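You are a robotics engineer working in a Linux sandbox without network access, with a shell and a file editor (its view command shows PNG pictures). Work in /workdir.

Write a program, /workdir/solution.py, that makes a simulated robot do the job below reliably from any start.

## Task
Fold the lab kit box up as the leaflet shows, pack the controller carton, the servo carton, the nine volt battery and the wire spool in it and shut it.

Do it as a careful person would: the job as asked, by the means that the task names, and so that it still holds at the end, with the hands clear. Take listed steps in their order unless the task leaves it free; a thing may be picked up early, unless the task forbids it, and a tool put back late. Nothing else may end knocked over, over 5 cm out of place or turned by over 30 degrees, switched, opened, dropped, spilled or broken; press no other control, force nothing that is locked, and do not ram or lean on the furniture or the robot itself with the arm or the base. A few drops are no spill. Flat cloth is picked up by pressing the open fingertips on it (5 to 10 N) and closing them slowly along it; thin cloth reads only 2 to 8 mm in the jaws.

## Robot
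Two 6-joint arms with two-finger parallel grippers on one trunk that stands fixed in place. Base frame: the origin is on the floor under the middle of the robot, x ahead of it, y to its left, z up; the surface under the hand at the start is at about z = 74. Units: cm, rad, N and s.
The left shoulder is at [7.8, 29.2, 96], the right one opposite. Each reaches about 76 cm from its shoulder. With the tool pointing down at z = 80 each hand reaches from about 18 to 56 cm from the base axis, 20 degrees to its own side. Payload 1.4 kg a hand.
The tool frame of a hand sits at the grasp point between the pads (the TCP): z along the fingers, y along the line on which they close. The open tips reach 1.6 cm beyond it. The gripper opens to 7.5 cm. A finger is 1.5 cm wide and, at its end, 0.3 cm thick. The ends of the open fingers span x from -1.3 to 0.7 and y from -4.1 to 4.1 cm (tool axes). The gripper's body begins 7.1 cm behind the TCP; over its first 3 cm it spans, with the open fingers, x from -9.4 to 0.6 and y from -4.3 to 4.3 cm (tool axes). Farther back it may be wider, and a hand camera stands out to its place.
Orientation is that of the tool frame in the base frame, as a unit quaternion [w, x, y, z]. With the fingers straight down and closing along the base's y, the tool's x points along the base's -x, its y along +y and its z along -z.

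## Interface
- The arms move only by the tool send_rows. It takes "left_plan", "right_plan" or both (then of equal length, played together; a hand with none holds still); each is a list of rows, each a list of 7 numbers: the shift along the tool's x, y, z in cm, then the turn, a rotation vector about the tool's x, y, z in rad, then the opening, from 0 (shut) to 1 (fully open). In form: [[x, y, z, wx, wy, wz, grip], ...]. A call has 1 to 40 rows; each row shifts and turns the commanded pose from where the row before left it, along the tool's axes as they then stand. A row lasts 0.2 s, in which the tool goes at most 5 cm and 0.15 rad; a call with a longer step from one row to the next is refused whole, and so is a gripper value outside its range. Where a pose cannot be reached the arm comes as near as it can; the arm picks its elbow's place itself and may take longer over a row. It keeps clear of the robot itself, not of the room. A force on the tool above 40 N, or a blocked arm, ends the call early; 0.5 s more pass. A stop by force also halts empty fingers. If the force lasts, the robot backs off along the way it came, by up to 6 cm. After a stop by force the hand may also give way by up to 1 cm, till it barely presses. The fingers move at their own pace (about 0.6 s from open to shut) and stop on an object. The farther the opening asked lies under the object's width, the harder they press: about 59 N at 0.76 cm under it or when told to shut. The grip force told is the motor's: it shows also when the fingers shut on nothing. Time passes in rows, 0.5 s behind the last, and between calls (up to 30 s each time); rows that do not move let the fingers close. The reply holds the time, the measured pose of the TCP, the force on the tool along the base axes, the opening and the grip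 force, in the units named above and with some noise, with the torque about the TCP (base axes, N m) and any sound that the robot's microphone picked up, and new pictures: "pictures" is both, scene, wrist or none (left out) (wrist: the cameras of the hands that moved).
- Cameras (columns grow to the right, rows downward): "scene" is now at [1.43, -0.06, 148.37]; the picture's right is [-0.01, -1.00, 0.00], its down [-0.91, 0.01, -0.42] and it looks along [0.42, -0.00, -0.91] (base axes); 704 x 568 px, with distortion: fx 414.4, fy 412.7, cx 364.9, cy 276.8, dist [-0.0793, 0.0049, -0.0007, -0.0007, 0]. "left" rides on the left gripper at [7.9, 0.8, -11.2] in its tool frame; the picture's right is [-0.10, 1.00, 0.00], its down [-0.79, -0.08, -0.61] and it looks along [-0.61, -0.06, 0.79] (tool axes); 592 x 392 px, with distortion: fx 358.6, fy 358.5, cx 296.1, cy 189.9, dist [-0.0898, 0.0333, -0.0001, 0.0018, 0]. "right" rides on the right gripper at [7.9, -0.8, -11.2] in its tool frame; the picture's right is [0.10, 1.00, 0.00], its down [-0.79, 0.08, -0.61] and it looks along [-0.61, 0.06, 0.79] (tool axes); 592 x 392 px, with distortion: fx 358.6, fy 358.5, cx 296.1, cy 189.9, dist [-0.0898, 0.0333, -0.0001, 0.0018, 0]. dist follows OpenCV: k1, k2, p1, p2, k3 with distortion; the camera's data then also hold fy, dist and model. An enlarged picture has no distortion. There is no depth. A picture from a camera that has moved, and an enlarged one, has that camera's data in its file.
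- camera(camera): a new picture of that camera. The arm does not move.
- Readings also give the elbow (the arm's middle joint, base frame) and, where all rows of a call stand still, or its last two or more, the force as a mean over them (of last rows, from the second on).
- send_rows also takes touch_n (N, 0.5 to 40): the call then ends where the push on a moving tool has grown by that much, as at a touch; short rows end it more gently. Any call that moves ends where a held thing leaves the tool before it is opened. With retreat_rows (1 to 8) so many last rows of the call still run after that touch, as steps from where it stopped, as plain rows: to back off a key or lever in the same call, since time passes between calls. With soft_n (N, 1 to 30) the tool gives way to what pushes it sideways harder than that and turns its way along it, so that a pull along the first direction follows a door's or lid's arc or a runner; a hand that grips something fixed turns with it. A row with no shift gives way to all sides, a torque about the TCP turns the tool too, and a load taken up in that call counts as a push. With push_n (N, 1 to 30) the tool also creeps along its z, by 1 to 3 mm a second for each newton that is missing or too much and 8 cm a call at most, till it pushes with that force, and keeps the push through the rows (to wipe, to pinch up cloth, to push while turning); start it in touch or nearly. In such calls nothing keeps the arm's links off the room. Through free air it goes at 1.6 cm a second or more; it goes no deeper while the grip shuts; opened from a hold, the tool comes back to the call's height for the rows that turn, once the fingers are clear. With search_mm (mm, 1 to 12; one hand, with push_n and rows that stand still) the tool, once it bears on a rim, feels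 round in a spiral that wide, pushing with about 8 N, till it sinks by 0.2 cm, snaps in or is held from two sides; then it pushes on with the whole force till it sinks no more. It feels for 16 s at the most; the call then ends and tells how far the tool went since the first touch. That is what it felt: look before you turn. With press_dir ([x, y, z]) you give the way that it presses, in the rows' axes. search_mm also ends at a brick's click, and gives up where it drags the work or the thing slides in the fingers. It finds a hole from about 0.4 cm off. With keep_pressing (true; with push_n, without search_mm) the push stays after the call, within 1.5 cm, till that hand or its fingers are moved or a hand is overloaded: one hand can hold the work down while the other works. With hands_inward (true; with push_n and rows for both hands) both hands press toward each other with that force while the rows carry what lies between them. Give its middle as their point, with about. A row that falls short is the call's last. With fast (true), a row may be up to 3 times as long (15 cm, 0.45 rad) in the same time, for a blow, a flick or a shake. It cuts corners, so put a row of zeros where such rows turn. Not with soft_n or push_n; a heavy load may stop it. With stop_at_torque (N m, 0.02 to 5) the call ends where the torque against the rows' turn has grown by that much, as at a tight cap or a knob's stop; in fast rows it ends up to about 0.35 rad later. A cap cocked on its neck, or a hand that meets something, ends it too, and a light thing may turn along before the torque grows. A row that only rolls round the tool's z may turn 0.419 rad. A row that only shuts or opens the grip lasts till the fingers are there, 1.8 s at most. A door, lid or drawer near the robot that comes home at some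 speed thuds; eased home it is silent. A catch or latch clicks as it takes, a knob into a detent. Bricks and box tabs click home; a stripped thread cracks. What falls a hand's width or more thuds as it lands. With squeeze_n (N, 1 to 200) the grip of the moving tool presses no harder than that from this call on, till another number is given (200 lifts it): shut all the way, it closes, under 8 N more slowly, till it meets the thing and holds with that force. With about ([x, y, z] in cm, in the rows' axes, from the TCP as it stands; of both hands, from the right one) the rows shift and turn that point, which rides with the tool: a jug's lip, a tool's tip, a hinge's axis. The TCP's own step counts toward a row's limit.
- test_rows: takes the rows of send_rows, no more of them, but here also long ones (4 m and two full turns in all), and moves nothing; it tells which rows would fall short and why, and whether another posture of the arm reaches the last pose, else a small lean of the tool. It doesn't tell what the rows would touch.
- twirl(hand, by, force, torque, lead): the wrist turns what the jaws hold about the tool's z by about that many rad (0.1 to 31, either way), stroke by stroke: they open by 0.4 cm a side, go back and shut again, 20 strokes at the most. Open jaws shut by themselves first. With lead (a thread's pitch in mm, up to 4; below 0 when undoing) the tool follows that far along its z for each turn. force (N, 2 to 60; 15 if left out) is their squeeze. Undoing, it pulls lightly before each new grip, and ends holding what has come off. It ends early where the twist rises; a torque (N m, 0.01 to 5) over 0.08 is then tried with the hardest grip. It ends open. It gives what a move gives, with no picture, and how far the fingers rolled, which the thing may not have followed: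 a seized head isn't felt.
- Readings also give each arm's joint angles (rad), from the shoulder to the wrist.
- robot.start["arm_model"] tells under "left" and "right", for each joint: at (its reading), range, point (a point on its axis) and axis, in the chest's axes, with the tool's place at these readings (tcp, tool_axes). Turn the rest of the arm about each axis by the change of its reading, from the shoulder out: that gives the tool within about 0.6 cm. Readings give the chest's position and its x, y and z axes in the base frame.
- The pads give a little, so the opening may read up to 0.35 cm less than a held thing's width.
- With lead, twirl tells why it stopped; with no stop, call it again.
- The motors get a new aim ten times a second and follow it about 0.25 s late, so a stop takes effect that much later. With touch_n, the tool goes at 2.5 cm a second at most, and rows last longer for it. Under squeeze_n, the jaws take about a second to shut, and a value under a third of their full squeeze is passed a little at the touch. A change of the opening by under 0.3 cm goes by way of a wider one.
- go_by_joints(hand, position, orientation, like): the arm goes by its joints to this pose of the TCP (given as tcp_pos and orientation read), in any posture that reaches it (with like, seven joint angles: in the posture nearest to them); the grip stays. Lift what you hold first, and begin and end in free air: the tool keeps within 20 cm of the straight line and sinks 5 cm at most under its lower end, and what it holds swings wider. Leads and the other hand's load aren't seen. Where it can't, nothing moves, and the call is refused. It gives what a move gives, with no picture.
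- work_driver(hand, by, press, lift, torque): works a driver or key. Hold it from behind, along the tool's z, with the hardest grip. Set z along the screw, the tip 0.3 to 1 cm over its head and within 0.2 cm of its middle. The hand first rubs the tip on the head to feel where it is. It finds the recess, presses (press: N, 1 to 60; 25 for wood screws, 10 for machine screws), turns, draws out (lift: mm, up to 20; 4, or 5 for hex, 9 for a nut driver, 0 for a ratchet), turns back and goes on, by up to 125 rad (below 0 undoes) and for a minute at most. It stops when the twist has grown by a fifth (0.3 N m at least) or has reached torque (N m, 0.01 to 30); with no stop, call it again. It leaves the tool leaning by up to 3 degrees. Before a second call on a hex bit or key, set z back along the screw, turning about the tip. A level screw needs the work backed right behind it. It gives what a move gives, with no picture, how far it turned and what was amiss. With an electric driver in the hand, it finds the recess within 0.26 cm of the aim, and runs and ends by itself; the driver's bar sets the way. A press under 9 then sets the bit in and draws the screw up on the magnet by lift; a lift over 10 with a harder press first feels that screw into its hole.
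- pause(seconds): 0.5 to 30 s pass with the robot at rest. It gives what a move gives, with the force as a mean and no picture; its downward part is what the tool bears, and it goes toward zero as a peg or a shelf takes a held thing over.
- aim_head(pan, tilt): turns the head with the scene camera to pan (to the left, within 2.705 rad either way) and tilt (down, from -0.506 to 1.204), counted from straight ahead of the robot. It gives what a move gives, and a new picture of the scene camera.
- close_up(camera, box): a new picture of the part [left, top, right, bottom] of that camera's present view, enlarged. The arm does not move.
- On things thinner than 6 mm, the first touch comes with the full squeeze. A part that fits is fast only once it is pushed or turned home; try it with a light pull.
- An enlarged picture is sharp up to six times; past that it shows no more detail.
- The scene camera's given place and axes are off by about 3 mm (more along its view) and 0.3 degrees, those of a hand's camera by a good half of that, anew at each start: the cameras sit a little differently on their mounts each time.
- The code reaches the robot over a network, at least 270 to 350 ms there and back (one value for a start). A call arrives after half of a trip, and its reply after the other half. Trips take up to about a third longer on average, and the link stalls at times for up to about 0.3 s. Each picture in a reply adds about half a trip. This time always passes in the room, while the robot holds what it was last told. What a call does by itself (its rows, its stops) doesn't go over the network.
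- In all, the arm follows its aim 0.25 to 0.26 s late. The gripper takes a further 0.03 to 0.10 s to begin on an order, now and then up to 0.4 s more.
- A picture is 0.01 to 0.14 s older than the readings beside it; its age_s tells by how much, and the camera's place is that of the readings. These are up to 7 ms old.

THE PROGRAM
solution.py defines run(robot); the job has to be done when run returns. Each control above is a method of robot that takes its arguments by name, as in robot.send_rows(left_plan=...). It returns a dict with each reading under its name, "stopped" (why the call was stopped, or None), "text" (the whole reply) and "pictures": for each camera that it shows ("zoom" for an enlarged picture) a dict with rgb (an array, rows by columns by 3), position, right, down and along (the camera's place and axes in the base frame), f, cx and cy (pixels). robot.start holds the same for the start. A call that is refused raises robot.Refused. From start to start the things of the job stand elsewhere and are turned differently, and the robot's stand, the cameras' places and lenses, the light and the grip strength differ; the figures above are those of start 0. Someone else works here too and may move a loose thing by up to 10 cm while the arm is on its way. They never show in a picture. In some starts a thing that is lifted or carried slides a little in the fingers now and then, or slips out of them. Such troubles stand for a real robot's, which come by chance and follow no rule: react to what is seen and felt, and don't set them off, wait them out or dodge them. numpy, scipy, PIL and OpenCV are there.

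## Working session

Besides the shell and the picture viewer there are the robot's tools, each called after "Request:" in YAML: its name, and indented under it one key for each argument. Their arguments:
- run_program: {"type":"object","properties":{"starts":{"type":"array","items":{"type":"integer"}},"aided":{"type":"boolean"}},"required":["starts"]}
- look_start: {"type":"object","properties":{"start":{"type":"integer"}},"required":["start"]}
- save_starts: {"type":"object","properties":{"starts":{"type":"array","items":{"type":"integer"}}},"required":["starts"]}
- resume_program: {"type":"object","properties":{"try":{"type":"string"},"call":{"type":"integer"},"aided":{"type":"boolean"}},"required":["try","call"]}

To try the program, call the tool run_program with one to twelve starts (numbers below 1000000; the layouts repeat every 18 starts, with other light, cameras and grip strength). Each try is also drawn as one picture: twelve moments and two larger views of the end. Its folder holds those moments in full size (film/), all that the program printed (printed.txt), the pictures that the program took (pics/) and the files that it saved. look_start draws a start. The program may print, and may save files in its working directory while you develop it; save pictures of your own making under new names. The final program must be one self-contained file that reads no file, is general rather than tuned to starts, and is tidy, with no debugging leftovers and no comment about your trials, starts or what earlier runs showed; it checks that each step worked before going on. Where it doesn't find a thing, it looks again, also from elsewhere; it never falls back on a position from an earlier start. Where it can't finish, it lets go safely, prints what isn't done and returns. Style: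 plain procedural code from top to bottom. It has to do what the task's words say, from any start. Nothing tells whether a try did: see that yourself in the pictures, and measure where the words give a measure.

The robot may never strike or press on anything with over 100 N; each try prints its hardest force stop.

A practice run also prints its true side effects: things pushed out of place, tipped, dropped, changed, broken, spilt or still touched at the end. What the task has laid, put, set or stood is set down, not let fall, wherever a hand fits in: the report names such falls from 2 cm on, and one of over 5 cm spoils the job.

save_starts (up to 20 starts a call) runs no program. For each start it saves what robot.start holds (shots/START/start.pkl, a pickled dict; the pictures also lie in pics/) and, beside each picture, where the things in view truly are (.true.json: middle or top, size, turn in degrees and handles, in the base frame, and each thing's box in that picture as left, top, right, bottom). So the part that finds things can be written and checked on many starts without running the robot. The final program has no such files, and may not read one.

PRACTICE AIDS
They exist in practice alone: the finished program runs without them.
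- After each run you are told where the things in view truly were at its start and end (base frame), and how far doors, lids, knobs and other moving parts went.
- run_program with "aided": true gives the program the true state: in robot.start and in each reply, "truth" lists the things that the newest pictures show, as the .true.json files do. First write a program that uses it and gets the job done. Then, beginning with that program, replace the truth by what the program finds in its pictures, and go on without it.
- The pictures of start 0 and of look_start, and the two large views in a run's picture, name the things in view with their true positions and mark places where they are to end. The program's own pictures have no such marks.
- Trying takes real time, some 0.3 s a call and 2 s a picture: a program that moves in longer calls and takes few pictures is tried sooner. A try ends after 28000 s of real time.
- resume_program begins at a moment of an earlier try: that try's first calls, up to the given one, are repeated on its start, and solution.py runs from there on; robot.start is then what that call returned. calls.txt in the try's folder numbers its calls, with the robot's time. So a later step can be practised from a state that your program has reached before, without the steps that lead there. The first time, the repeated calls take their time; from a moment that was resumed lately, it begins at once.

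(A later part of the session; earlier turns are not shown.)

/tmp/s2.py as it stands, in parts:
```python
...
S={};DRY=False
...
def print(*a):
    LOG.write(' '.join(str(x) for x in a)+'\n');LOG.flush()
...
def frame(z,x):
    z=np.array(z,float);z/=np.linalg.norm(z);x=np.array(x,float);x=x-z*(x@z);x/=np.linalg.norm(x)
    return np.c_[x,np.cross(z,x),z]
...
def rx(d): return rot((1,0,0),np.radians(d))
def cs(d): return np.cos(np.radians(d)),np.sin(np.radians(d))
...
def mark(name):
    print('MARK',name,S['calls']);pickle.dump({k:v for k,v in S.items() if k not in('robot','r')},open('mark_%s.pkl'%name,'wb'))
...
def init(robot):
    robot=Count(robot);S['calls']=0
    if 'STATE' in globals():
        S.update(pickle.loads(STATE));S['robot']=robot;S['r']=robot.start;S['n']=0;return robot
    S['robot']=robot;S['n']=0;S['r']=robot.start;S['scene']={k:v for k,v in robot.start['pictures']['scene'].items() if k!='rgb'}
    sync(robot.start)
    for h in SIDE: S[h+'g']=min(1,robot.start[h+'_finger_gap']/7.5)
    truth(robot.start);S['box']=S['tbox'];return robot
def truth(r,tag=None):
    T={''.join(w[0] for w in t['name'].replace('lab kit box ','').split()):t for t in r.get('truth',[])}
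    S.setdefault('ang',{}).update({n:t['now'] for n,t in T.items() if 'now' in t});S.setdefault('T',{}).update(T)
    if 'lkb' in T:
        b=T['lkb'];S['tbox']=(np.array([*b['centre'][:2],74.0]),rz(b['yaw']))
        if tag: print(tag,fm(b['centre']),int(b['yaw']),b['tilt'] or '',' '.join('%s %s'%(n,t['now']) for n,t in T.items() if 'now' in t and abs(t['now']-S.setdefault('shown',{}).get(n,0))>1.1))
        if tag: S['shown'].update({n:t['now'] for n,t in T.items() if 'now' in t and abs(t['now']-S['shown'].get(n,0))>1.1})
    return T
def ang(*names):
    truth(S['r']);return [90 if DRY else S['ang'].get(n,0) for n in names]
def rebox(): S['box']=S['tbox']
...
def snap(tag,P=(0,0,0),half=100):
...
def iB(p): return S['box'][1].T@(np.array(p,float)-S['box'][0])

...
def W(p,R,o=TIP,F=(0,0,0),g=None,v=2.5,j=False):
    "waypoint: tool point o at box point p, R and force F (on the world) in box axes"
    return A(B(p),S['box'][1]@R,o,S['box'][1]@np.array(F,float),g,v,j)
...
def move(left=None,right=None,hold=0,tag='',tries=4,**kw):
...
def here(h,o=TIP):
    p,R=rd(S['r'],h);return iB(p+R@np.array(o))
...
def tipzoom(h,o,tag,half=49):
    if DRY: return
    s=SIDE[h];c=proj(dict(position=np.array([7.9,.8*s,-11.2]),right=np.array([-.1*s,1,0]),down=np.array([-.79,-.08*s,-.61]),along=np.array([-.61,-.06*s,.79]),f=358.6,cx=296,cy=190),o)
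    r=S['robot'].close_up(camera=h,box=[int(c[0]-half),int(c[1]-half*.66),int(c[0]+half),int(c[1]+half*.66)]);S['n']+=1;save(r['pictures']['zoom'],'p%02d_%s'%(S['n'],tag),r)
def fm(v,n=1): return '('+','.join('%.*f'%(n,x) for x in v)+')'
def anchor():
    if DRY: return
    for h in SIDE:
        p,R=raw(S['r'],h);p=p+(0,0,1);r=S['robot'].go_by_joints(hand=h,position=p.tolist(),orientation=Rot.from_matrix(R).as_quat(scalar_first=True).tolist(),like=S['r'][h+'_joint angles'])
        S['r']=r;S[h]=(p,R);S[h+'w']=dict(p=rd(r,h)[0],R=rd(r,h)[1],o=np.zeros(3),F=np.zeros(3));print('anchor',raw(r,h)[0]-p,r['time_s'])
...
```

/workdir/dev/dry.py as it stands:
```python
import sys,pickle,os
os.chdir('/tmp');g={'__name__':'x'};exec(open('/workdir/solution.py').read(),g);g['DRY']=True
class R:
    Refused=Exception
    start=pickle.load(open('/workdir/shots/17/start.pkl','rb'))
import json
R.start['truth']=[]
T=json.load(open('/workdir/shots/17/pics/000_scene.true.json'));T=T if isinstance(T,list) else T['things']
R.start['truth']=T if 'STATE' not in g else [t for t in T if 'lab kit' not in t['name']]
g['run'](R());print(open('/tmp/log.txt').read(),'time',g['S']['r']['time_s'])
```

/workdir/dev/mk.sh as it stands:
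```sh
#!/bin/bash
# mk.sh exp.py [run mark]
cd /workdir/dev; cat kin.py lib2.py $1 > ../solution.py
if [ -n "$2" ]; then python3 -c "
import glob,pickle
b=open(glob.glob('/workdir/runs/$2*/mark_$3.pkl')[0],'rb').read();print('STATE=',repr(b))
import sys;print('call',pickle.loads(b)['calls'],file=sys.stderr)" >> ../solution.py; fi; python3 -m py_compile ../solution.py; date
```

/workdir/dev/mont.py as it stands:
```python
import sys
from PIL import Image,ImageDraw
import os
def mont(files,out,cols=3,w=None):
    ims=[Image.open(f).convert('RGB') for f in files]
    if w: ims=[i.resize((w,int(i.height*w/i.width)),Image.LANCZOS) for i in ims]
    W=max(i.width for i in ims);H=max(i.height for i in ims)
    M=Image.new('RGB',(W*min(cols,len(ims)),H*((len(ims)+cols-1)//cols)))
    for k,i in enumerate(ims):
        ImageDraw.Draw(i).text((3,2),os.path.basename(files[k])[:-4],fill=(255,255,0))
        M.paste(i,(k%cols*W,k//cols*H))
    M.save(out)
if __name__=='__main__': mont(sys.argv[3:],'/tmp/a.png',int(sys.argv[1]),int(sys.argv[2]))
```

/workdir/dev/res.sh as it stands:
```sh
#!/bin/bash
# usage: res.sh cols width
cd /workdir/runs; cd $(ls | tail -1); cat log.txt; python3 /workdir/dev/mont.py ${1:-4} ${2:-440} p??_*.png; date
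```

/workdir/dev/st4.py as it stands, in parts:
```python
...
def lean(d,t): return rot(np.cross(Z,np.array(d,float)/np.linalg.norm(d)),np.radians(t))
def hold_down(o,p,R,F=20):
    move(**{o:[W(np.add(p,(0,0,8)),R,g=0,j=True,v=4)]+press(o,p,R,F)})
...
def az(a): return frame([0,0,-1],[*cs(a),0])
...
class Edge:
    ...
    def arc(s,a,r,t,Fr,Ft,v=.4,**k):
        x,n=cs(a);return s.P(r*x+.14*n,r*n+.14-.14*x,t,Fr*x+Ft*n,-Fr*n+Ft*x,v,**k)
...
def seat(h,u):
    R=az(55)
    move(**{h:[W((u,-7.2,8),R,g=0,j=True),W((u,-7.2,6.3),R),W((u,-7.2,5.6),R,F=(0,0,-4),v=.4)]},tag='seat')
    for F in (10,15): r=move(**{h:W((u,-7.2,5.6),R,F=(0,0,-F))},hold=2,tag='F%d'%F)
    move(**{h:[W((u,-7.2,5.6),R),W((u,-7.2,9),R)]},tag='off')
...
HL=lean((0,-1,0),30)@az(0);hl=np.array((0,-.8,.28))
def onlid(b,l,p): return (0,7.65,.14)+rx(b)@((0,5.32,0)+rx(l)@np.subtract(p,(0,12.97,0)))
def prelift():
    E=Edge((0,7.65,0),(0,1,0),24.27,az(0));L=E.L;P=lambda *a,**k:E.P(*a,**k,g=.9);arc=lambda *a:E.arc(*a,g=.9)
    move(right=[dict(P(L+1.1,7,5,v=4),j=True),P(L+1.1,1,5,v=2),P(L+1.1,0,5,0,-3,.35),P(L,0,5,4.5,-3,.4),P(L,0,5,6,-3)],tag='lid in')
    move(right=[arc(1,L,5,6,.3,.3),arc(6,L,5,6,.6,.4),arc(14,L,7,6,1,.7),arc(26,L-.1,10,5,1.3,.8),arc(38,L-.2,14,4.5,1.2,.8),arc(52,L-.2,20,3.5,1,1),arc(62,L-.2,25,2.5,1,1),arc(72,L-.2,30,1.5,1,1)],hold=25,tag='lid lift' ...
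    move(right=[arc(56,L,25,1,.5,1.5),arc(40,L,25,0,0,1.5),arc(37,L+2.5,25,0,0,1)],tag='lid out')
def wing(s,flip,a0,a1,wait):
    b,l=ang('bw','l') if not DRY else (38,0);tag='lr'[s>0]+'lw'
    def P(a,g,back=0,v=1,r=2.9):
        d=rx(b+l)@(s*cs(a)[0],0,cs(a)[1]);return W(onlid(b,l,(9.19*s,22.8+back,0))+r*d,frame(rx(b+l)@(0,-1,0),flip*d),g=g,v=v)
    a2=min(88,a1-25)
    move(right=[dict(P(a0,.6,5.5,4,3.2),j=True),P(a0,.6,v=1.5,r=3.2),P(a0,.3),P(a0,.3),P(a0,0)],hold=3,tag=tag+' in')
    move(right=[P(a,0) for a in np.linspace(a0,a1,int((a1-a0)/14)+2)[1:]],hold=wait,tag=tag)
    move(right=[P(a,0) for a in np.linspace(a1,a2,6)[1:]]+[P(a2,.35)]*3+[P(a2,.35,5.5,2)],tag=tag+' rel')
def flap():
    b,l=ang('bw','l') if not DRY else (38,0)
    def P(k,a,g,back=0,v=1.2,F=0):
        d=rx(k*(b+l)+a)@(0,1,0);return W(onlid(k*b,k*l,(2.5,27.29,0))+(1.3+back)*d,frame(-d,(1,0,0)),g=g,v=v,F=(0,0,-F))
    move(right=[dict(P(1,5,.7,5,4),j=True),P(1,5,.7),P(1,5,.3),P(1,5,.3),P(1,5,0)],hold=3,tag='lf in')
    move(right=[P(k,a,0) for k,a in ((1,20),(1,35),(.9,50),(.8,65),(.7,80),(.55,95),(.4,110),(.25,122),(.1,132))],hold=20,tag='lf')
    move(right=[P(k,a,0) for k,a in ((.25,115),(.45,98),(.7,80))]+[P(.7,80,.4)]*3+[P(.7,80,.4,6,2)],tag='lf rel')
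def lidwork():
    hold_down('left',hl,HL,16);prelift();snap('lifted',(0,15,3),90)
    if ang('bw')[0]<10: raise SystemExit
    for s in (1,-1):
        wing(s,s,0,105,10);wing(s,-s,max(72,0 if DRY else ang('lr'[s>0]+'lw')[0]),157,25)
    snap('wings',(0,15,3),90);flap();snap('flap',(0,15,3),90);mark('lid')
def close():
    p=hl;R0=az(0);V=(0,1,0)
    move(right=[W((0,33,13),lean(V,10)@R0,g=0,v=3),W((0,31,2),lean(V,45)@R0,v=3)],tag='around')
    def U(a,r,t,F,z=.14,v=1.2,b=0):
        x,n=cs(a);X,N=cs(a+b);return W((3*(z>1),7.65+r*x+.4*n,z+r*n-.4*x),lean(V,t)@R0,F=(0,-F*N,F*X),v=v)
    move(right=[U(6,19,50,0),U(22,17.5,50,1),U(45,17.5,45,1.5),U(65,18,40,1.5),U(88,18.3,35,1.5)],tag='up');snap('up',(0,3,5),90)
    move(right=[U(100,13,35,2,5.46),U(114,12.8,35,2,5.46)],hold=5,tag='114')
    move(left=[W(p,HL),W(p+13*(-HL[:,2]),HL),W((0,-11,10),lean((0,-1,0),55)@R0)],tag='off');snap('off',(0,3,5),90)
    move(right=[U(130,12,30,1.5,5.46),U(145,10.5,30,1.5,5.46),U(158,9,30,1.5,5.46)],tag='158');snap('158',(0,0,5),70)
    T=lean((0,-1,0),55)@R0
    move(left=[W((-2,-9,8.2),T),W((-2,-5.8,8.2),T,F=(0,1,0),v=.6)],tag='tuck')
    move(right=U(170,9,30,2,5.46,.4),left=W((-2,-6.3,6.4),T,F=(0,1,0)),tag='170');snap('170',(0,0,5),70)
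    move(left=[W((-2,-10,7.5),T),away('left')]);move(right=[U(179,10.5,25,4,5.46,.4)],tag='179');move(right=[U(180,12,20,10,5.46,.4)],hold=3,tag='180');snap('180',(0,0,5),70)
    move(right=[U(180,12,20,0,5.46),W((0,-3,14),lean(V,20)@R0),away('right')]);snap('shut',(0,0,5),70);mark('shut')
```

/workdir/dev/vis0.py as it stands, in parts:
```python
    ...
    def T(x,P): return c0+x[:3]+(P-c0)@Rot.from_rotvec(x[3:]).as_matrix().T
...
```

Request:
resume_program:
  try: "040_start17"
  call: 140
  aided: true

```text
start 17: the program ran to its end; ended at 578 s after 80 calls; force stops 0; side effects: kit box is still touched; picture: runs/044_start17/film.png
truly, at the start (base frame, cm): lab kit box middle [42.3, 5.2, 74.1], turned -85.0 degrees; controller carton middle [34.1, 37.4, 75.0], turned 147.0 degrees; lab kit box inside top [42.5, 5.3, 74.3], turned -85.0 degrees; servo carton middle [45.9, 29.2, 75.0], turned 92.0 degrees; nine volt battery middle [34.3, -15.4, 74.8], turned 24.0 degrees; wire spool middle [43.7, -24.8, 75.0], turned -83.0 degrees; lab kit box right front ear middle [33.2, -7.9, 74.1], turned to -0.0 degrees (shut 90.0, open 0.0); lab kit box right side middle [43.4, -7.0, 74.1], turned to 0.0 degrees (shut 90.0, open 0.0); lab kit box front wall middle [32.0, 4.3, 74.1], turned to -0.0 degrees (shut 90.0, open 0.0); lab kit box wall top middle [29.0, 4.0, 74.1], turned to -0.0 degrees (shut 90.0, open 0.0); lab kit box inner wall middle [26.1, 3.8, 74.1], turned to -0.0 degrees (shut 90.0, open 0.0); lab kit box right back ear middle [53.6, -6.1, 74.1], turned to 0.0 degrees (shut 90.0, open 0.0); lab kit box left front ear middle [31.0, 16.6, 74.1], turned to -0.0 degrees (shut 90.0, open 0.0); lab kit box back wall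 middle [52.6, 6.2, 74.1], turned to -0.0 degrees (shut 90.0, open 0.0); lab kit box left side middle [41.2, 17.5, 74.1], turned to 0.0 degrees (shut 90.0, open 0.0); lab kit box right lid wing middle [63.7, -4.1, 74.1], turned to 0.0 degrees (shut 90.0, open 0.0)
truly, at the end (base frame, cm): lab kit box middle [37.1, 4.1, 74.1], turned -180.0 degrees; controller carton middle [34.1, 37.4, 75.0], turned 147.0 degrees; lab kit box inside top [37.1, 3.9, 74.3], turned -180.0 degrees; servo carton middle [45.9, 29.2, 75.0], turned 92.0 degrees; nine volt battery middle [28.0, -43.2, 74.8], turned 0.0 degrees; wire spool middle [38.3, -43.1, 75.0], turned -179.0 degrees; lab kit box lid flap middle [37.3, -25.4, 74.2], turned to 0.6 degrees (shut 90.0, open 0.0); lab kit box inner wall middle [37.1, 11.0, 76.9], turned to 90.7 degrees (shut 90.0, open 0.0); lab kit box front wall middle [37.1, 11.7, 76.8], turned to 89.5 degrees (shut 90.0, open 0.0); lab kit box wall top middle [37.1, 11.4, 79.5], turned to 88.5 degrees (shut 90.0, open 0.0); lab kit box right side middle [27.5, 4.0, 76.8], turned to 90.2 degrees (shut 90.0, open 0.0); lab kit box left side middle [46.8, 4.1, 76.8], turned to 90.2 degrees (shut 90.0, open 0.0); lab kit box lid middle [37.2, -16.1, 74.2], turned to -0.2 degrees (shut 90.0, open 0.0); lab kit box right back ear middle [30.4, -3.8, 76.8], turned to 80.3 degrees (shut 90.0, open 0.0); lab kit box left back ear middle [43.9, -3.7, 76.8], turned to 80.7 degrees (shut 90.0, open 0.0); lab kit box back wall middle [37.2, -6.3, 74.2], turned to 0.2 degrees (shut 90.0, open 0.0)
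truly, parts that move: lab kit box right front ear turns from 90 (shut) to 0 (open) degrees: -0 at the start, -0 to 89.6 on the way, 89.6 at the end; lab kit box right side turns from 90 (shut) to 0 (open) degrees: 0 at the start, 0 to 90.2 on the way, 90.2 at the end; lab kit box front wall turns from 90 (shut) to 0 (open) degrees: -0 at the start, -0 to 89.6 on the way, 89.5 at the end; lab kit box wall top turns from 90 (shut) to 0 (open) degrees: -0 at the start, -0 to 88.6 on the way, 88.5 at the end; lab kit box inner wall turns from 90 (shut) to 0 (open) degrees: -0 at the start, -0 to 102.2 on the way, 90.7 at the end; lab kit box right back ear turns from 90 (shut) to 0 (open) degrees: 0 at the start, 0 to 80.4 on the way, 80.3 at the end; lab kit box left front ear turns from 90 (shut) to 0 (open) degrees: -0 at the start, -0 to -0 on the way, -0 at the end; lab kit box back wall turns from 90 (shut) to 0 (open) degrees: -0 at the start, -0 to 2.7 on the way, 0.2 at the end
```

```bash
cd /workdir/dev && ./res.sh 4 400 | tail -n +8
```

```text
    (0.01,31.39,-0.06) [0.0, -0.0, -0.0]
    (0.00,31.39,0.01) [0.1, -0.0, -0.0]
    (-0.01,31.38,0.35) [0.6, 0.4, -0.0]
5 6 3 0.9 0 (0.02,31.38,-0.08) (-0.0,31.3,2.0) lift 2.1 [2.5, 3.2, -0.0]
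2 6 3 0.45 0 (-0.24,31.37,-0.06) (-0.3,31.3,2.2) lift 2.2 [2.4, 3.6, 0.0]
8 6 3 0.9 0 (0.07,31.33,-0.08) (0.0,31.3,2.1) lift 2.2 [2.6, 3.2, 0.0]
5 6 3 0.45 0 (-0.11,31.34,-0.09) (-0.1,31.3,2.1) lift 2.2 [2.6, 3.3, -0.0]
12 6 3 0.9 0 (-0.06,31.40,-0.08) (-0.1,31.3,2.1) lift 2.1 [2.4, 3.3, 0.0]
5 6 3 0 0 (-0.12,31.38,-0.03) (-0.1,31.3,2.2) lift 2.2 [2.3, 3.6, 0.6]
10 6 3 0 0 (-0.13,31.37,-0.00) (-0.1,31.2,2.3) lift 2.3 [2.7, 3.4, 0.0]
0 6 3 0 0 (-0.18,31.38,-0.13) (-0.2,31.3,2.1) lift 2.2 [2.4, 3.4, 0.9]
5 10 3 0.9 0 (-0.14,31.19,-0.08) (-0.2,31.1,2.1) lift 2.2 [2.0, 4.0, 0.7]
5 6 3 0.9 5 (-0.11,31.31,-0.09) (-0.2,31.2,2.1) lift 2.2 [2.6, 3.3, 0.6]
5 6 3 0.9 -5 (-0.31,31.32,-0.08) (-0.3,31.2,2.1) lift 2.2 [2.6, 3.1, 0.6]
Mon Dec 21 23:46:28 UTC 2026
```

View /tmp/a.png

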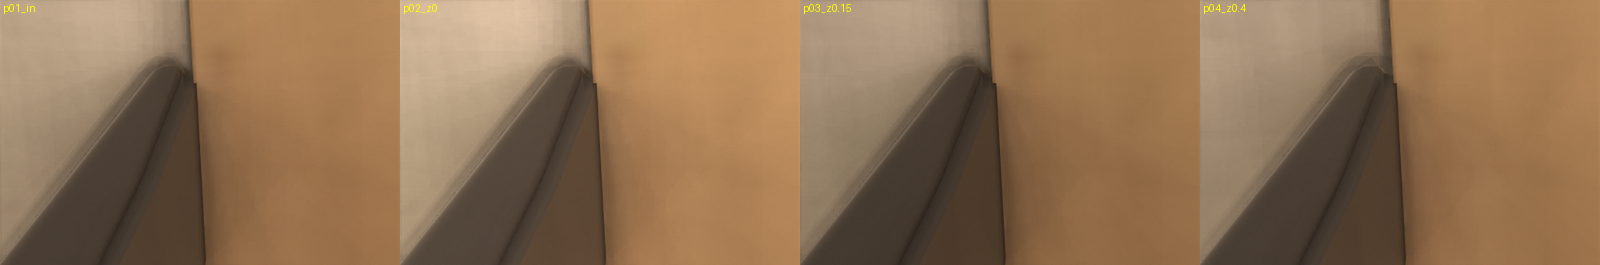

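```bash
cd /workdir/dev && cat st4.py - > e28.py <<'E'
def trial(h,leans,Fr,g=.9,pics=False):
    E=Edge((0,7.65,0),(0,1,0),24.27,az(0));L=E.L;t=5
    def fix(w):
        if g==0: w['o'][1]=.25
        return w
    P=lambda *a,**k:fix(E.P(*a,**k,g=g));arc=lambda *a:fix(E.arc(*a,g=g))
    o=P(L,0,t)['o']
    move(**{h:[P(L+1.1,2,t,v=2),P(L+1.1,1,t,v=2),P(L+1.1,0,t,0,-3,.35),P(L,0,t,.7*Fr,-3,.4),P(L,0,t,Fr,-3),arc(1,L,5,Fr,.3,.3)]})
    for a,t in zip((5,9,13,17,21,26),leans):
        r=move(**{h:arc(a,L-.1*(a>20),t,Fr,min(1.3,a*.07),.6)});e=here(h,o)-iB(S[h+'w']['p'])
        if pics: tipzoom(h,o,'a%d'%a,30)
        r=S['robot'].camera(camera='scene');truth(r);A_=[S['ang'].get(n,0) for n in('bw','l','lf')]
        print(a,t,Fr,g,fm(e),A_,fm(S['box'][1].T@r[h+'_wrist_force']))
        if A_[0]+A_[1]<2: break
    else: move(**{h:[arc(5,L,5,0,0,1)]})
    move(**{h:[P(L+1.2,5,5,v=1.5)]});rebox()
def run(robot):
    robot=init(robot);truth(robot.start);rebox()
    anchor();seat('left',0);hold_down('left',hl,HL,16)
    move(right=W((0,33,6),az(0),j=True,g=.9))
    trial('right',(5,6,7,8,9,10),6,pics=True)
    trial('right',(2,-2,-6,-10,-14,-19),6,g=.45)
    trial('right',(5,5,5,5,5,5),6,g=0)
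E
./mk.sh e28.py 040 front
```

```text
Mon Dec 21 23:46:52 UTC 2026call 140
```

Request:
resume_program:
  try: "040_start17"
  call: 140
  aided: true

```text
start 17: the program crashed; ended at 484 s after 12 calls; force stops 0; side effects: kit box is still touched; kit box flap is still touched; picture: runs/045_start17/film.png
truly, at the start (base frame, cm): lab kit box middle [42.3, 5.2, 74.1], turned -85.0 degrees; controller carton middle [34.1, 37.4, 75.0], turned 147.0 degrees; lab kit box inside top [42.5, 5.3, 74.3], turned -85.0 degrees; servo carton middle [45.9, 29.2, 75.0], turned 92.0 degrees; nine volt battery middle [34.3, -15.4, 74.8], turned 24.0 degrees; wire spool middle [43.7, -24.8, 75.0], turned -83.0 degrees; lab kit box right front ear middle [33.2, -7.9, 74.1], turned to -0.0 degrees (shut 90.0, open 0.0); lab kit box right side middle [43.4, -7.0, 74.1], turned to 0.0 degrees (shut 90.0, open 0.0); lab kit box front wall middle [32.0, 4.3, 74.1], turned to -0.0 degrees (shut 90.0, open 0.0); lab kit box wall top middle [29.0, 4.0, 74.1], turned to -0.0 degrees (shut 90.0, open 0.0); lab kit box inner wall middle [26.1, 3.8, 74.1], turned to -0.0 degrees (shut 90.0, open 0.0); lab kit box right back ear middle [53.6, -6.1, 74.1], turned to 0.0 degrees (shut 90.0, open 0.0); lab kit box left front ear middle [31.0, 16.6, 74.1], turned to -0.0 degrees (shut 90.0, open 0.0); lab kit box back wall middle [52.6, 6.2, 74.1], turned to -0.0 degrees (shut 90.0, open 0.0); lab kit box left side middle [41.2, 17.5, 74.1], turned to 0.0 degrees (shut 90.0, open 0.0); lab kit box right lid wing middle [63.7, -4.1, 74.1], turned to 0.0 degrees (shut 90.0, open 0.0)
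truly, at the end (base frame, cm): lab kit box middle [37.1, 3.9, 74.1], turned -180.0 degrees; controller carton middle [34.1, 37.4, 75.0], turned 147.0 degrees; lab kit box inside top [37.1, 3.7, 74.3], turned -180.0 degrees; servo carton middle [45.9, 29.2, 75.0], turned 92.0 degrees; nine volt battery middle [28.0, -43.2, 74.8], turned 0.0 degrees; wire spool middle [38.3, -43.1, 75.0], turned -179.0 degrees; lab kit box lid flap middle [37.2, -25.5, 76.0], turned to 0.0 degrees (shut 90.0, open 0.0); lab kit box inner wall middle [37.1, 10.9, 76.9], turned to 90.5 degrees (shut 90.0, open 0.0); lab kit box front wall middle [37.1, 11.6, 76.8], turned to 89.5 degrees (shut 90.0, open 0.0); lab kit box wall top middle [37.1, 11.3, 79.5], turned to 88.8 degrees (shut 90.0, open 0.0); lab kit box lid middle [37.2, -16.2, 75.1], turned to 3.2 degrees (shut 90.0, open 0.0); lab kit box right side middle [27.5, 3.9, 76.8], turned to 90.2 degrees (shut 90.0, open 0.0); lab kit box left side middle [46.7, 3.9, 76.8], turned to 90.3 degrees (shut 90.0, open 0.0); lab kit box right back ear middle [30.4, -3.9, 76.8], turned to 80.4 degrees (shut 90.0, open 0.0); lab kit box left back ear middle [43.9, -3.9, 76.8], turned to 80.8 degrees (shut 90.0, open 0.0); lab kit box back wall middle [37.1, -6.4, 74.3], turned to 2.4 degrees (shut 90.0, open 0.0)
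truly, parts that move: lab kit box right front ear turns from 90 (shut) to 0 (open) degrees: -0 at the start, -0 to 89.6 on the way, 89.6 at the end; lab kit box right side turns from 90 (shut) to 0 (open) degrees: 0 at the start, 0 to 90.2 on the way, 90.2 at the end; lab kit box front wall turns from 90 (shut) to 0 (open) degrees: -0 at the start, -0 to 89.7 on the way, 89.5 at the end; lab kit box wall top turns from 90 (shut) to 0 (open) degrees: -0 at the start, -0 to 88.8 on the way, 88.8 at the end; lab kit box inner wall turns from 90 (shut) to 0 (open) degrees: -0 at the start, -0 to 102.2 on the way, 90.5 at the end; lab kit box right back ear turns from 90 (shut) to 0 (open) degrees: 0 at the start, 0 to 80.4 on the way, 80.4 at the end; lab kit box left front ear turns from 90 (shut) to 0 (open) degrees: -0 at the start, -0 to -0 on the way, -0 at the end; lab kit box back wall turns from 90 (shut) to 0 (open) degrees: -0 at the start, -0 to 2.4 on the way, 2.4 at the end
Traceback (most recent call last):
  File "solution.py", line 324, in run
    trial('right',(5,6,7,8,9,10),6,pics=True)
    ~~~~~^^^^^^^^^^^^^^^^^^^^^^^^^^^^^^^^^^^^
  File "solution.py", line 316, in trial
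    print(a,t,Fr,g,fm(e),A_,fm(S['box'][1].T@r[h+'_wrist_force']))
                                             ~^^^^^^^^^^^^^^^^^^
KeyError: 'right_wrist_force'
```

```bash
cd /workdir/dev && ./res.sh 6 260 | tail -n +8
```

```text
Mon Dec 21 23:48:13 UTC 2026
```

View /tmp/a.png

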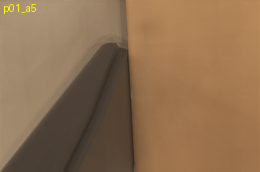

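```bash
cd /workdir/dev && sed -i "s/@r\[h+'_wrist_force'\]/@S['r'][h+'_wrist_force']/" e28.py && ./mk.sh e28.py 040 front
```

```text
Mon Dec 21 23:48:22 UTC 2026call 140
```

Request:
resume_program:
  try: "040_start17"
  call: 140
  aided: true

```text
start 17: the program ran to its end; ended at 540 s after 58 calls; force stops 0; side effects: kit box is still touched; picture: runs/046_start17/film.png
truly, at the start (base frame, cm): lab kit box middle [42.3, 5.2, 74.1], turned -85.0 degrees; controller carton middle [34.1, 37.4, 75.0], turned 147.0 degrees; lab kit box inside top [42.5, 5.3, 74.3], turned -85.0 degrees; servo carton middle [45.9, 29.2, 75.0], turned 92.0 degrees; nine volt battery middle [34.3, -15.4, 74.8], turned 24.0 degrees; wire spool middle [43.7, -24.8, 75.0], turned -83.0 degrees; lab kit box right front ear middle [33.2, -7.9, 74.1], turned to -0.0 degrees (shut 90.0, open 0.0); lab kit box right side middle [43.4, -7.0, 74.1], turned to 0.0 degrees (shut 90.0, open 0.0); lab kit box front wall middle [32.0, 4.3, 74.1], turned to -0.0 degrees (shut 90.0, open 0.0); lab kit box wall top middle [29.0, 4.0, 74.1], turned to -0.0 degrees (shut 90.0, open 0.0); lab kit box inner wall middle [26.1, 3.8, 74.1], turned to -0.0 degrees (shut 90.0, open 0.0); lab kit box right back ear middle [53.6, -6.1, 74.1], turned to 0.0 degrees (shut 90.0, open 0.0); lab kit box left front ear middle [31.0, 16.6, 74.1], turned to -0.0 degrees (shut 90.0, open 0.0); lab kit box back wall middle [52.6, 6.2, 74.1], turned to -0.0 degrees (shut 90.0, open 0.0); lab kit box left side middle [41.2, 17.5, 74.1], turned to 0.0 degrees (shut 90.0, open 0.0); lab kit box right lid wing middle [63.7, -4.1, 74.1], turned to 0.0 degrees (shut 90.0, open 0.0)
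truly, at the end (base frame, cm): lab kit box middle [37.1, 4.0, 74.1], turned -180.0 degrees; controller carton middle [34.1, 37.4, 75.0], turned 147.0 degrees; lab kit box inside top [37.1, 3.8, 74.3], turned -180.0 degrees; servo carton middle [45.9, 29.2, 75.0], turned 92.0 degrees; nine volt battery middle [28.0, -43.2, 74.8], turned 0.0 degrees; wire spool middle [38.3, -43.1, 75.0], turned -179.0 degrees; lab kit box inner wall middle [37.1, 11.0, 76.9], turned to 90.2 degrees (shut 90.0, open 0.0); lab kit box front wall middle [37.1, 11.7, 76.8], turned to 89.5 degrees (shut 90.0, open 0.0); lab kit box lid flap middle [37.3, -25.4, 76.0], turned to 1.3 degrees (shut 90.0, open 0.0); lab kit box wall top middle [37.1, 11.4, 79.5], turned to 89.1 degrees (shut 90.0, open 0.0); lab kit box right side middle [27.5, 4.0, 76.8], turned to 90.2 degrees (shut 90.0, open 0.0); lab kit box left side middle [46.8, 4.0, 76.8], turned to 90.2 degrees (shut 90.0, open 0.0); lab kit box right back ear middle [30.4, -3.8, 76.8], turned to 80.3 degrees (shut 90.0, open 0.0); lab kit box left back ear middle [43.9, -3.8, 76.8], turned to 80.7 degrees (shut 90.0, open 0.0); lab kit box back wall middle [37.2, -6.3, 74.1], turned to 0.0 degrees (shut 90.0, open 0.0); lab kit box lid middle [37.2, -16.1, 74.9], turned to 6.1 degrees (shut 90.0, open 0.0)
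truly, parts that move: lab kit box right front ear turns from 90 (shut) to 0 (open) degrees: -0 at the start, -0 to 89.6 on the way, 89.6 at the end; lab kit box right side turns from 90 (shut) to 0 (open) degrees: 0 at the start, 0 to 90.2 on the way, 90.2 at the end; lab kit box front wall turns from 90 (shut) to 0 (open) degrees: -0 at the start, -0 to 89.6 on the way, 89.5 at the end; lab kit box wall top turns from 90 (shut) to 0 (open) degrees: -0 at the start, -0 to 89.2 on the way, 89.1 at the end; lab kit box inner wall turns from 90 (shut) to 0 (open) degrees: -0 at the start, -0 to 102.2 on the way, 90.2 at the end; lab kit box right back ear turns from 90 (shut) to 0 (open) degrees: 0 at the start, 0 to 80.4 on the way, 80.3 at the end; lab kit box left front ear turns from 90 (shut) to 0 (open) degrees: -0 at the start, -0 to -0 on the way, -0 at the end; lab kit box back wall turns from 90 (shut) to 0 (open) degrees: -0 at the start, -0 to 12.2 on the way, 0 at the end
```

```bash
cd /workdir/dev && ./res.sh 6 260 | tail -n +8
```

```text
5 5 6 0.9 (-0.1,-0.5,-0.1) [2.4, 3.3, -0.0] (0.4,6.2,-0.2)
9 6 6 0.9 (-0.1,-0.5,-0.1) [4.7, 5.6, 0.4] (0.3,5.3,-2.7)
13 7 6 0.9 (-0.1,-0.6,-0.0) [6.7, 8.1, 1.2] (1.5,3.9,-1.2)
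17 8 6 0.9 (-0.1,-0.7,0.1) [8.9, 10.6, 2.1] (0.0,5.6,-0.6)
21 9 6 0.9 (-0.1,-0.6,0.0) [10.7, 13.4, 3.1] (-0.6,5.6,-0.7)
26 10 6 0.9 (-0.2,-3.2,0.0) [0.6, -0.8, 0.8] (-1.2,0.9,-2.1)
5 2 6 0.45 (-0.1,-0.6,0.0) [2.5, 3.4, 0.8] (1.6,8.3,-2.0)
9 -2 6 0.45 (-0.1,-0.6,0.0) [4.6, 6.1, 0.8] (0.3,6.0,-2.0)
13 -6 6 0.45 (-0.1,-0.6,0.0) [6.6, 8.6, 1.1] (0.0,5.7,-0.6)
17 -10 6 0.45 (-0.2,-0.6,-0.0) [8.6, 11.0, 2.0] (-0.1,6.3,-1.1)
21 -14 6 0.45 (-0.2,-0.6,0.1) [10.7, 13.8, 3.0] (3.7,6.2,1.1)
26 -19 6 0.45 (-0.2,-0.6,-0.1) [11.3, 18.6, 3.5] (4.8,8.3,1.3)
5 5 6 0 (-0.0,-0.7,0.1) [1.1, 9.0, 1.0] (1.1,6.4,-1.3)
9 5 6 0 (-0.0,-0.8,0.1) [3.5, 11.1, 1.0] (0.3,4.8,-1.0)
13 5 6 0 (-0.0,-1.0,0.2) [5.9, 13.6, 1.2] (-0.5,4.9,-1.2)
17 5 6 0 (-0.1,-1.1,0.2) [8.3, 15.8, 2.0] (1.7,4.2,-1.8)
21 5 6 0 (-0.1,-1.1,0.1) [10.3, 18.0, 2.6] (1.4,4.4,-0.8)
26 5 6 0 (-0.1,-1.4,0.0) [12.2, 22.2, 3.0] (1.5,4.4,-0.9)
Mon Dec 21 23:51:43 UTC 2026
```

View /tmp/a.png

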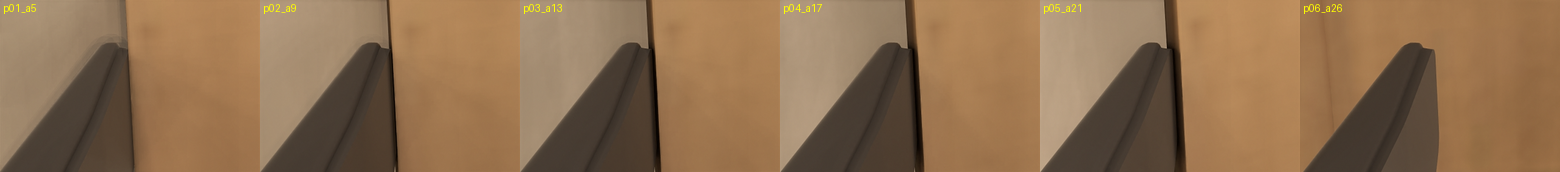

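```bash
cd /workdir/dev && grep -h 'e [lr] ' ../runs/038*/log.txt | cut -c1-130 | head -4; python3 - <<'E'
s=open('st4.py').read()
a=s.index('def prelift');b=s.index('def close')
s=s[:a]+'''def prelift():
    E=Edge((0,12.97,0),(0,1,0),18.95,az(0));L=E.L;P=lambda *a,**k:E.P(*a,**k,g=.45);arc=lambda *a:E.arc(*a,g=.45)
    move(right=[dict(P(L+1.1,7,5,v=4),j=True),P(L+1.1,1,5,v=2),P(L+1.1,0,5,0,-3,.35),P(L,0,5,4.5,-3,.4),P(L,0,5,6,-3)],tag='lid in')
    move(right=[arc(1,L,4,6,.3,.3),arc(8,L,0,6,.6,.5),arc(18,L+.1,-7,6,1,.8),arc(30,L+.3,-16,6,1.4,1),arc(42,L+.4,-25,5.5,1.3,1),arc(52,L+.4,-32,5,1.2,1)],hold=25,tag='lid lift')
    move(right=[arc(40,L+.3,-22,4,.7,1.5),arc(28,L+.2,-12,2,0,1.5),arc(27,L+2,-10,0,0,1)],tag='lid out')
def wing(s,flip,a0,a1,wait,to=None):
    b,l=ang('bw','l') if not DRY else ((0,28) if to else (32,10));tag='lr'[s>0]+'lw'
    def P(a,g,back=0,v=1,r=2.9,bl=(b,l)):
        b,l=bl;d=rx(b+l)@(s*cs(a)[0],0,cs(a)[1]);return W(onlid(b,l,(9.19*s,22.8+back,0))+r*d,frame(rx(b+l)@(0,-1,0),flip*d),g=g,v=v)
    a2=min(88,a1-25);top,end=np.array(to or [(b,l)]*2);n=int((a1-a0)/14)+1;mix=lambda x,y,f:x+f*(y-x)
    move(right=[dict(P(a0,.6,5.5,4,3.2),j=True),P(a0,.6,v=1.5,r=3.2),P(a0,.3),P(a0,.3),P(a0,0)],hold=3,tag=tag+' in')
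    move(right=[P(mix(a0,a1,i/n),0,bl=mix(np.array((b,l)),top,i/n)) for i in range(1,n+1)],hold=wait,tag=tag);print(S['r'].get('right_finger_gap'))
    move(right=[P(mix(a1,a2,i/5),0,bl=mix(top,end,i/5)) for i in range(1,6)]+[P(a2,.35,bl=end)]*3+[P(a2,.35,5.5,2,bl=end)],tag=tag+' rel')
def flap():
    b,l=ang('bw','l') if not DRY else (32,10)
    def P(k,a,g,back=0,v=1.2,F=0):
        bb,ll=b+k*(16-b),l+k*(-4-l);d=rx(bb+ll+a)@(0,1,0);return W(onlid(bb,ll,(2.5,27.29,0))+(1.3+back)*d,frame(-d,(1,0,0)),g=g,v=v,F=(0,0,-F))
    move(right=[dict(P(0,0,.7,5,4),j=True),P(0,0,.7),P(0,0,.3),P(0,0,.3),P(0,0,0)],hold=3,tag='lf in')
    move(right=[P(k,a,0) for k,a in ((0,20),(.1,35),(.2,50),(.3,65),(.45,80),(.6,95),(.75,110),(.9,122),(1,135))],hold=25,tag='lf')
    move(right=[P(k,a,0) for k,a in ((.8,115),(.5,98),(.25,80))]+[P(.25,80,.4)]*3+[P(.25,80,.4,6,2)],tag='lf rel')
def lidwork():
    hold_down('left',hl,HL,16);prelift();snap('lifted',(0,15,3),90)
    if ang('l')[0]<10: raise SystemExit
    for s in (-1,1):
        wing(s,s,0,105,20,[(55,-3),(34,8)] if s<0 else None);wing(s,-s,max(72,0 if DRY else ang('lr'[s>0]+'lw')[0]),157,25)
    snap('wings',(0,15,3),90);flap();snap('flap',(0,15,3),90);mark('lid')
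'''+s[b:]
s=s.replace("move(right=[U(6,19,50,0),U(22,17.5,50,1),U(45,17.5,45,1.5),","move(right=[U(15,17,60,0),U(30,15,60,.5),U(45,15,55,1.5),").replace("U(65,18,40,1.5),U(88,18.3,35,1.5)]","U(65,15.5,45,1.5),U(88,16,40,1.5)]").replace("U(100,13,35,2,5.46),U(114,12.8,35,2,5.46)","U(100,11.5,35,2,5.46),U(114,12,35,2,5.46)")
s=s.replace("[W((0,33,13),lean(V,10)@R0,g=0,v=3),W((0,31,2),lean(V,45)@R0,v=3)]","[W((0,30,19),lean(V,10)@R0,g=0,v=3),W((0,29,5),lean(V,55)@R0,v=3)]")
open('st4.py','w').write(s)
E
cat st4.py - > e26.py <<'E'
def run(robot):
    robot=init(robot);truth(robot.start);rebox()
    anchor();seat('left',0)
    lidwork();close()
E
./mk.sh e26.py 040 front; python3 dry.py | awk '!s[$1 $2 $3 $4]++' | head -30
```

```text
lfe l (-7.4,-4.1,4.0) e(-0.1,0.0,-0.1) F(-2,4,-0) g0.2 | (37.0,4.3,74.1) -179  lfe 142.0 ls 88.6
rfe l (6.3,-9.7,4.1) e(-0.2,-0.1,0.0) F(-2,1,-1) g0.2 | (37.0,4.3,74.3) -179 1 rfe 53.8 rs 88.4
rfe l (7.3,-4.2,4.0) e(0.1,-0.1,-0.0) F(-2,-0,0) g0.2 | (37.0,4.3,74.2) -179  rfe 141.0
lbe r (-7.3,4.2,4.2) e(-0.0,0.1,0.2) F(-3,-2,0) g0.2 | (37.0,4.3,74.2) -179  lbe 141.2 ls 90.2
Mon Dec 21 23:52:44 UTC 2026
7.5
MARK lid 140
NEAR tuck 6.1 (1)
NEAR 170 6.3 (0)
MARK shut 140
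 time 160.39999999999995call 140
```

Request:
resume_program:
  try: "040_start17"
  call: 140
  aided: true

```text
start 17: the program ran to its end; ended at 495 s after 12 calls; force stops 0; side effects: kit box is still touched; picture: runs/047_start17/film.png
truly, at the start (base frame, cm): lab kit box middle [42.3, 5.2, 74.1], turned -85.0 degrees; controller carton middle [34.1, 37.4, 75.0], turned 147.0 degrees; lab kit box inside top [42.5, 5.3, 74.3], turned -85.0 degrees; servo carton middle [45.9, 29.2, 75.0], turned 92.0 degrees; nine volt battery middle [34.3, -15.4, 74.8], turned 24.0 degrees; wire spool middle [43.7, -24.8, 75.0], turned -83.0 degrees; lab kit box right front ear middle [33.2, -7.9, 74.1], turned to -0.0 degrees (shut 90.0, open 0.0); lab kit box right side middle [43.4, -7.0, 74.1], turned to 0.0 degrees (shut 90.0, open 0.0); lab kit box front wall middle [32.0, 4.3, 74.1], turned to -0.0 degrees (shut 90.0, open 0.0); lab kit box wall top middle [29.0, 4.0, 74.1], turned to -0.0 degrees (shut 90.0, open 0.0); lab kit box inner wall middle [26.1, 3.8, 74.1], turned to -0.0 degrees (shut 90.0, open 0.0); lab kit box right back ear middle [53.6, -6.1, 74.1], turned to 0.0 degrees (shut 90.0, open 0.0); lab kit box left front ear middle [31.0, 16.6, 74.1], turned to -0.0 degrees (shut 90.0, open 0.0); lab kit box back wall middle [52.6, 6.2, 74.1], turned to -0.0 degrees (shut 90.0, open 0.0); lab kit box left side middle [41.2, 17.5, 74.1], turned to 0.0 degrees (shut 90.0, open 0.0); lab kit box right lid wing middle [63.7, -4.1, 74.1], turned to 0.0 degrees (shut 90.0, open 0.0)
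truly, at the end (base frame, cm): lab kit box middle [37.1, 3.9, 74.1], turned -180.0 degrees; controller carton middle [34.1, 37.4, 75.0], turned 147.0 degrees; lab kit box inside top [37.1, 3.7, 74.3], turned -180.0 degrees; servo carton middle [45.9, 29.2, 75.0], turned 92.0 degrees; nine volt battery middle [28.0, -43.2, 74.8], turned 0.0 degrees; wire spool middle [38.3, -43.1, 75.0], turned -179.0 degrees; lab kit box inner wall middle [37.1, 10.9, 76.9], turned to 91.9 degrees (shut 90.0, open 0.0); lab kit box front wall middle [37.1, 11.6, 76.8], turned to 89.5 degrees (shut 90.0, open 0.0); lab kit box wall top middle [37.1, 11.3, 79.5], turned to 87.3 degrees (shut 90.0, open 0.0); lab kit box lid flap middle [37.2, -25.4, 76.7], turned to 1.0 degrees (shut 90.0, open 0.0); lab kit box right side middle [27.5, 3.9, 76.8], turned to 90.2 degrees (shut 90.0, open 0.0); lab kit box left side middle [46.8, 3.9, 76.8], turned to 90.3 degrees (shut 90.0, open 0.0); lab kit box right back ear middle [30.4, -3.9, 76.8], turned to 80.3 degrees (shut 90.0, open 0.0); lab kit box left back ear middle [43.9, -3.9, 76.8], turned to 80.8 degrees (shut 90.0, open 0.0); lab kit box back wall middle [37.1, -6.4, 74.1], turned to 0.0 degrees (shut 90.0, open 0.0); lab kit box lid middle [37.2, -16.1, 75.3], turned to 8.8 degrees (shut 90.0, open 0.0)
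truly, parts that move: lab kit box right front ear turns from 90 (shut) to 0 (open) degrees: -0 at the start, -0 to 89.6 on the way, 89.6 at the end; lab kit box right side turns from 90 (shut) to 0 (open) degrees: 0 at the start, 0 to 90.2 on the way, 90.2 at the end; lab kit box front wall turns from 90 (shut) to 0 (open) degrees: -0 at the start, -0 to 89.6 on the way, 89.5 at the end; lab kit box wall top turns from 90 (shut) to 0 (open) degrees: -0 at the start, -0 to 87.4 on the way, 87.3 at the end; lab kit box inner wall turns from 90 (shut) to 0 (open) degrees: -0 at the start, -0 to 102.2 on the way, 91.9 at the end; lab kit box right back ear turns from 90 (shut) to 0 (open) degrees: 0 at the start, 0 to 80.4 on the way, 80.3 at the end; lab kit box left front ear turns from 90 (shut) to 0 (open) degrees: -0 at the start, -0 to -0 on the way, -0 at the end; lab kit box back wall turns from 90 (shut) to 0 (open) degrees: -0 at the start, -0 to -0 on the way, 0 at the end
```

```bash
cd /workdir/dev && ./res.sh 5 360 | tail -n +8 | sed 's/(37.1,3.9,74.1) -180//'
```

```text
lid in r (0.0,31.4,-0.1) e(0.0,-0.6,-0.1) F(2,7,4) g3.5 |   
lid lift r (-0.6,22.5,13.7) e(-0.6,-2.5,-1.6) F(3,3,0) g3.4 |   l 8.8
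lid out r (-0.2,31.7,9.4) e(-0.2,-0.0,-0.1) F(1,1,-1) g3.4 |   
  [1 lifted] t=494   
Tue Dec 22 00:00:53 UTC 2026
```

View /tmp/a.png

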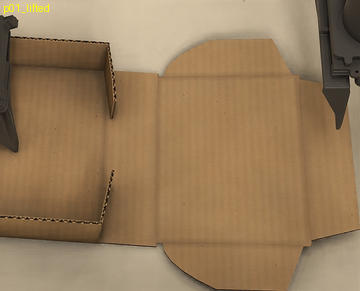

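```bash
cd /workdir/dev && python3 - <<'E'
s=open('st4.py').read()
a=s.index("    move(right=[arc(1,L,4,6,.3,.3)");b=s.index('def wing')
s=s[:a]+'''    move(right=[arc(1,L,4,7,.3,.3),arc(8,L,0,7,.6,.5),arc(18,L+.1,-7,7,1,.7),arc(33,L+.3,-18,7,1.5,.7)],hold=20,tag='lid lift')
    move(right=[arc(22,L+.2,-10,4,.5,1.2),arc(13,L+.1,-3,1,0,1.2),arc(12,L+2,0,0,0,1),P(L+3,8,15,v=2),E.P(L+3,8,25,g=0,v=.5),E.P(L+2.5,1,45,g=0,v=2)],tag='lid out')
    if not DRY and ang('l')[0]<5: raise SystemExit
    move(right=[E.arc(a,L-2,t,0,F,v,g=0) for a,t,F,v in((2,50,0,1),(15,50,.5,1),(35,45,1.2,1.2),(55,40,1.2,1.2))],hold=25,tag='lid up')
    move(right=[E.arc(a,r,40,0,0,2,g=0) for a,r in((38,L-2),(22,L-2),(22,L+2))],tag='lid free')
'''+s[b:]
open('st4.py','w').write(s)
E
cat st4.py - > e26.py <<'E'
def run(robot):
    robot=init(robot);truth(robot.start);rebox()
    anchor();seat('left',0)
    lidwork();close()
E
./mk.sh e26.py 040 front; python3 dry.py | awk '!s[$1 $2 $3 $4]++' | head -30
```

```text
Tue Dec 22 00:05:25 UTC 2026
CLEAR lid up plate 9.3 (0) apart 24.8 (3) low 1.9
7.5
MARK lid 140
NEAR tuck 6.1 (1)
NEAR 170 6.3 (0)
MARK shut 140
 time 171.59999999999997call 140
```

Request:
resume_program:
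  try: "040_start17"
  call: 140
  aided: true

```text
start 17: the program ran to its end; ended at 510 s after 16 calls; force stops 0; side effects: kit box is still touched; picture: runs/048_start17/film.png
truly, at the start (base frame, cm): lab kit box middle [42.3, 5.2, 74.1], turned -85.0 degrees; controller carton middle [34.1, 37.4, 75.0], turned 147.0 degrees; lab kit box inside top [42.5, 5.3, 74.3], turned -85.0 degrees; servo carton middle [45.9, 29.2, 75.0], turned 92.0 degrees; nine volt battery middle [34.3, -15.4, 74.8], turned 24.0 degrees; wire spool middle [43.7, -24.8, 75.0], turned -83.0 degrees; lab kit box right front ear middle [33.2, -7.9, 74.1], turned to -0.0 degrees (shut 90.0, open 0.0); lab kit box right side middle [43.4, -7.0, 74.1], turned to 0.0 degrees (shut 90.0, open 0.0); lab kit box front wall middle [32.0, 4.3, 74.1], turned to -0.0 degrees (shut 90.0, open 0.0); lab kit box wall top middle [29.0, 4.0, 74.1], turned to -0.0 degrees (shut 90.0, open 0.0); lab kit box inner wall middle [26.1, 3.8, 74.1], turned to -0.0 degrees (shut 90.0, open 0.0); lab kit box right back ear middle [53.6, -6.1, 74.1], turned to 0.0 degrees (shut 90.0, open 0.0); lab kit box left front ear middle [31.0, 16.6, 74.1], turned to -0.0 degrees (shut 90.0, open 0.0); lab kit box back wall middle [52.6, 6.2, 74.1], turned to -0.0 degrees (shut 90.0, open 0.0); lab kit box left side middle [41.2, 17.5, 74.1], turned to 0.0 degrees (shut 90.0, open 0.0); lab kit box right lid wing middle [63.7, -4.1, 74.1], turned to 0.0 degrees (shut 90.0, open 0.0)
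truly, at the end (base frame, cm): lab kit box middle [37.1, 3.9, 74.1], turned -180.0 degrees; controller carton middle [34.1, 37.4, 75.0], turned 147.0 degrees; lab kit box inside top [37.1, 3.8, 74.3], turned -180.0 degrees; servo carton middle [45.9, 29.2, 75.0], turned 92.0 degrees; nine volt battery middle [28.0, -43.2, 74.8], turned 0.0 degrees; wire spool middle [38.3, -43.1, 75.0], turned -179.0 degrees; lab kit box inner wall middle [37.1, 10.9, 76.9], turned to 91.3 degrees (shut 90.0, open 0.0); lab kit box front wall middle [37.1, 11.6, 76.8], turned to 89.5 degrees (shut 90.0, open 0.0); lab kit box wall top middle [37.1, 11.3, 79.5], turned to 87.9 degrees (shut 90.0, open 0.0); lab kit box left front ear middle [43.8, 11.3, 76.8], turned to 89.6 degrees (shut 90.0, open 0.0); lab kit box right side middle [27.5, 3.9, 76.8], turned to 90.0 degrees (shut 90.0, open 0.0); lab kit box left side middle [46.8, 4.0, 76.8], turned to 90.1 degrees (shut 90.0, open 0.0); lab kit box lid flap middle [37.2, -24.9, 78.8], turned to 1.4 degrees (shut 90.0, open 0.0); lab kit box right back ear middle [30.4, -3.9, 76.8], turned to 80.5 degrees (shut 90.0, open 0.0); lab kit box left back ear middle [43.9, -3.8, 76.8], turned to 80.9 degrees (shut 90.0, open 0.0); lab kit box back wall middle [37.1, -6.4, 74.1], turned to 0.0 degrees (shut 90.0, open 0.0)
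truly, parts that move: lab kit box right front ear turns from 90 (shut) to 0 (open) degrees: -0 at the start, -0 to 89.6 on the way, 89.6 at the end; lab kit box right side turns from 90 (shut) to 0 (open) degrees: 0 at the start, 0 to 90.2 on the way, 90 at the end; lab kit box front wall turns from 90 (shut) to 0 (open) degrees: -0 at the start, -0 to 89.6 on the way, 89.5 at the end; lab kit box wall top turns from 90 (shut) to 0 (open) degrees: -0 at the start, -0 to 88 on the way, 87.9 at the end; lab kit box inner wall turns from 90 (shut) to 0 (open) degrees: -0 at the start, -0 to 102.2 on the way, 91.3 at the end; lab kit box right back ear turns from 90 (shut) to 0 (open) degrees: 0 at the start, 0 to 80.6 on the way, 80.5 at the end; lab kit box left front ear turns from 90 (shut) to 0 (open) degrees: -0 at the start, -0 to 89.6 on the way, 89.6 at the end; lab kit box back wall turns from 90 (shut) to 0 (open) degrees: -0 at the start, -0 to -0 on the way, 0 at the end
```

```bash
cd /workdir/dev && ./res.sh 5 360 | tail -n +8 | sed 's/(37.1,3.9,74.1) -180//'
```

```text
lid in r (-0.0,31.4,-0.1) e(-0.0,-0.5,-0.1) F(3,6,5) g3.5 |   
lid lift r (-0.2,28.7,10.3) e(-0.2,-0.5,-0.2) F(3,8,2) g3.5 |   lf 4.3 l 21.6
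lid out r (-0.2,34.6,1.0) e(-0.2,0.2,0.0) F(4,-3,0) g0.0 |   lf 1.3
lid up r (-0.2,22.7,14.2) e(-0.2,-0.1,0.3) F(-1,1,-2) g0.0 |   lf 3.6 l 39.0
lid free r (-0.2,32.5,8.0) e(-0.2,0.1,0.1) F(3,-4,-0) g0.0 |   lf 1.4
  [1 lifted] t=506   l 16.2
UNREACH right llw in 0 4 [-0.25  1.35  0.75  1.57  0.54 -0.59] -0.03259097576312664
UNREACH right llw in 1 1 [-0.21  1.7   0.25  1.8   0.35 -0.64] -0.26797005075315594
   >> llw in right hand out of reach, approached as far as the arm can: row 4 (row 4: joint 4 at its end (1 is at the shoulder); short by 0.7 cm and 0.035 rad)
ABORT
  [2 abort] t=509   
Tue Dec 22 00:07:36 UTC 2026
```

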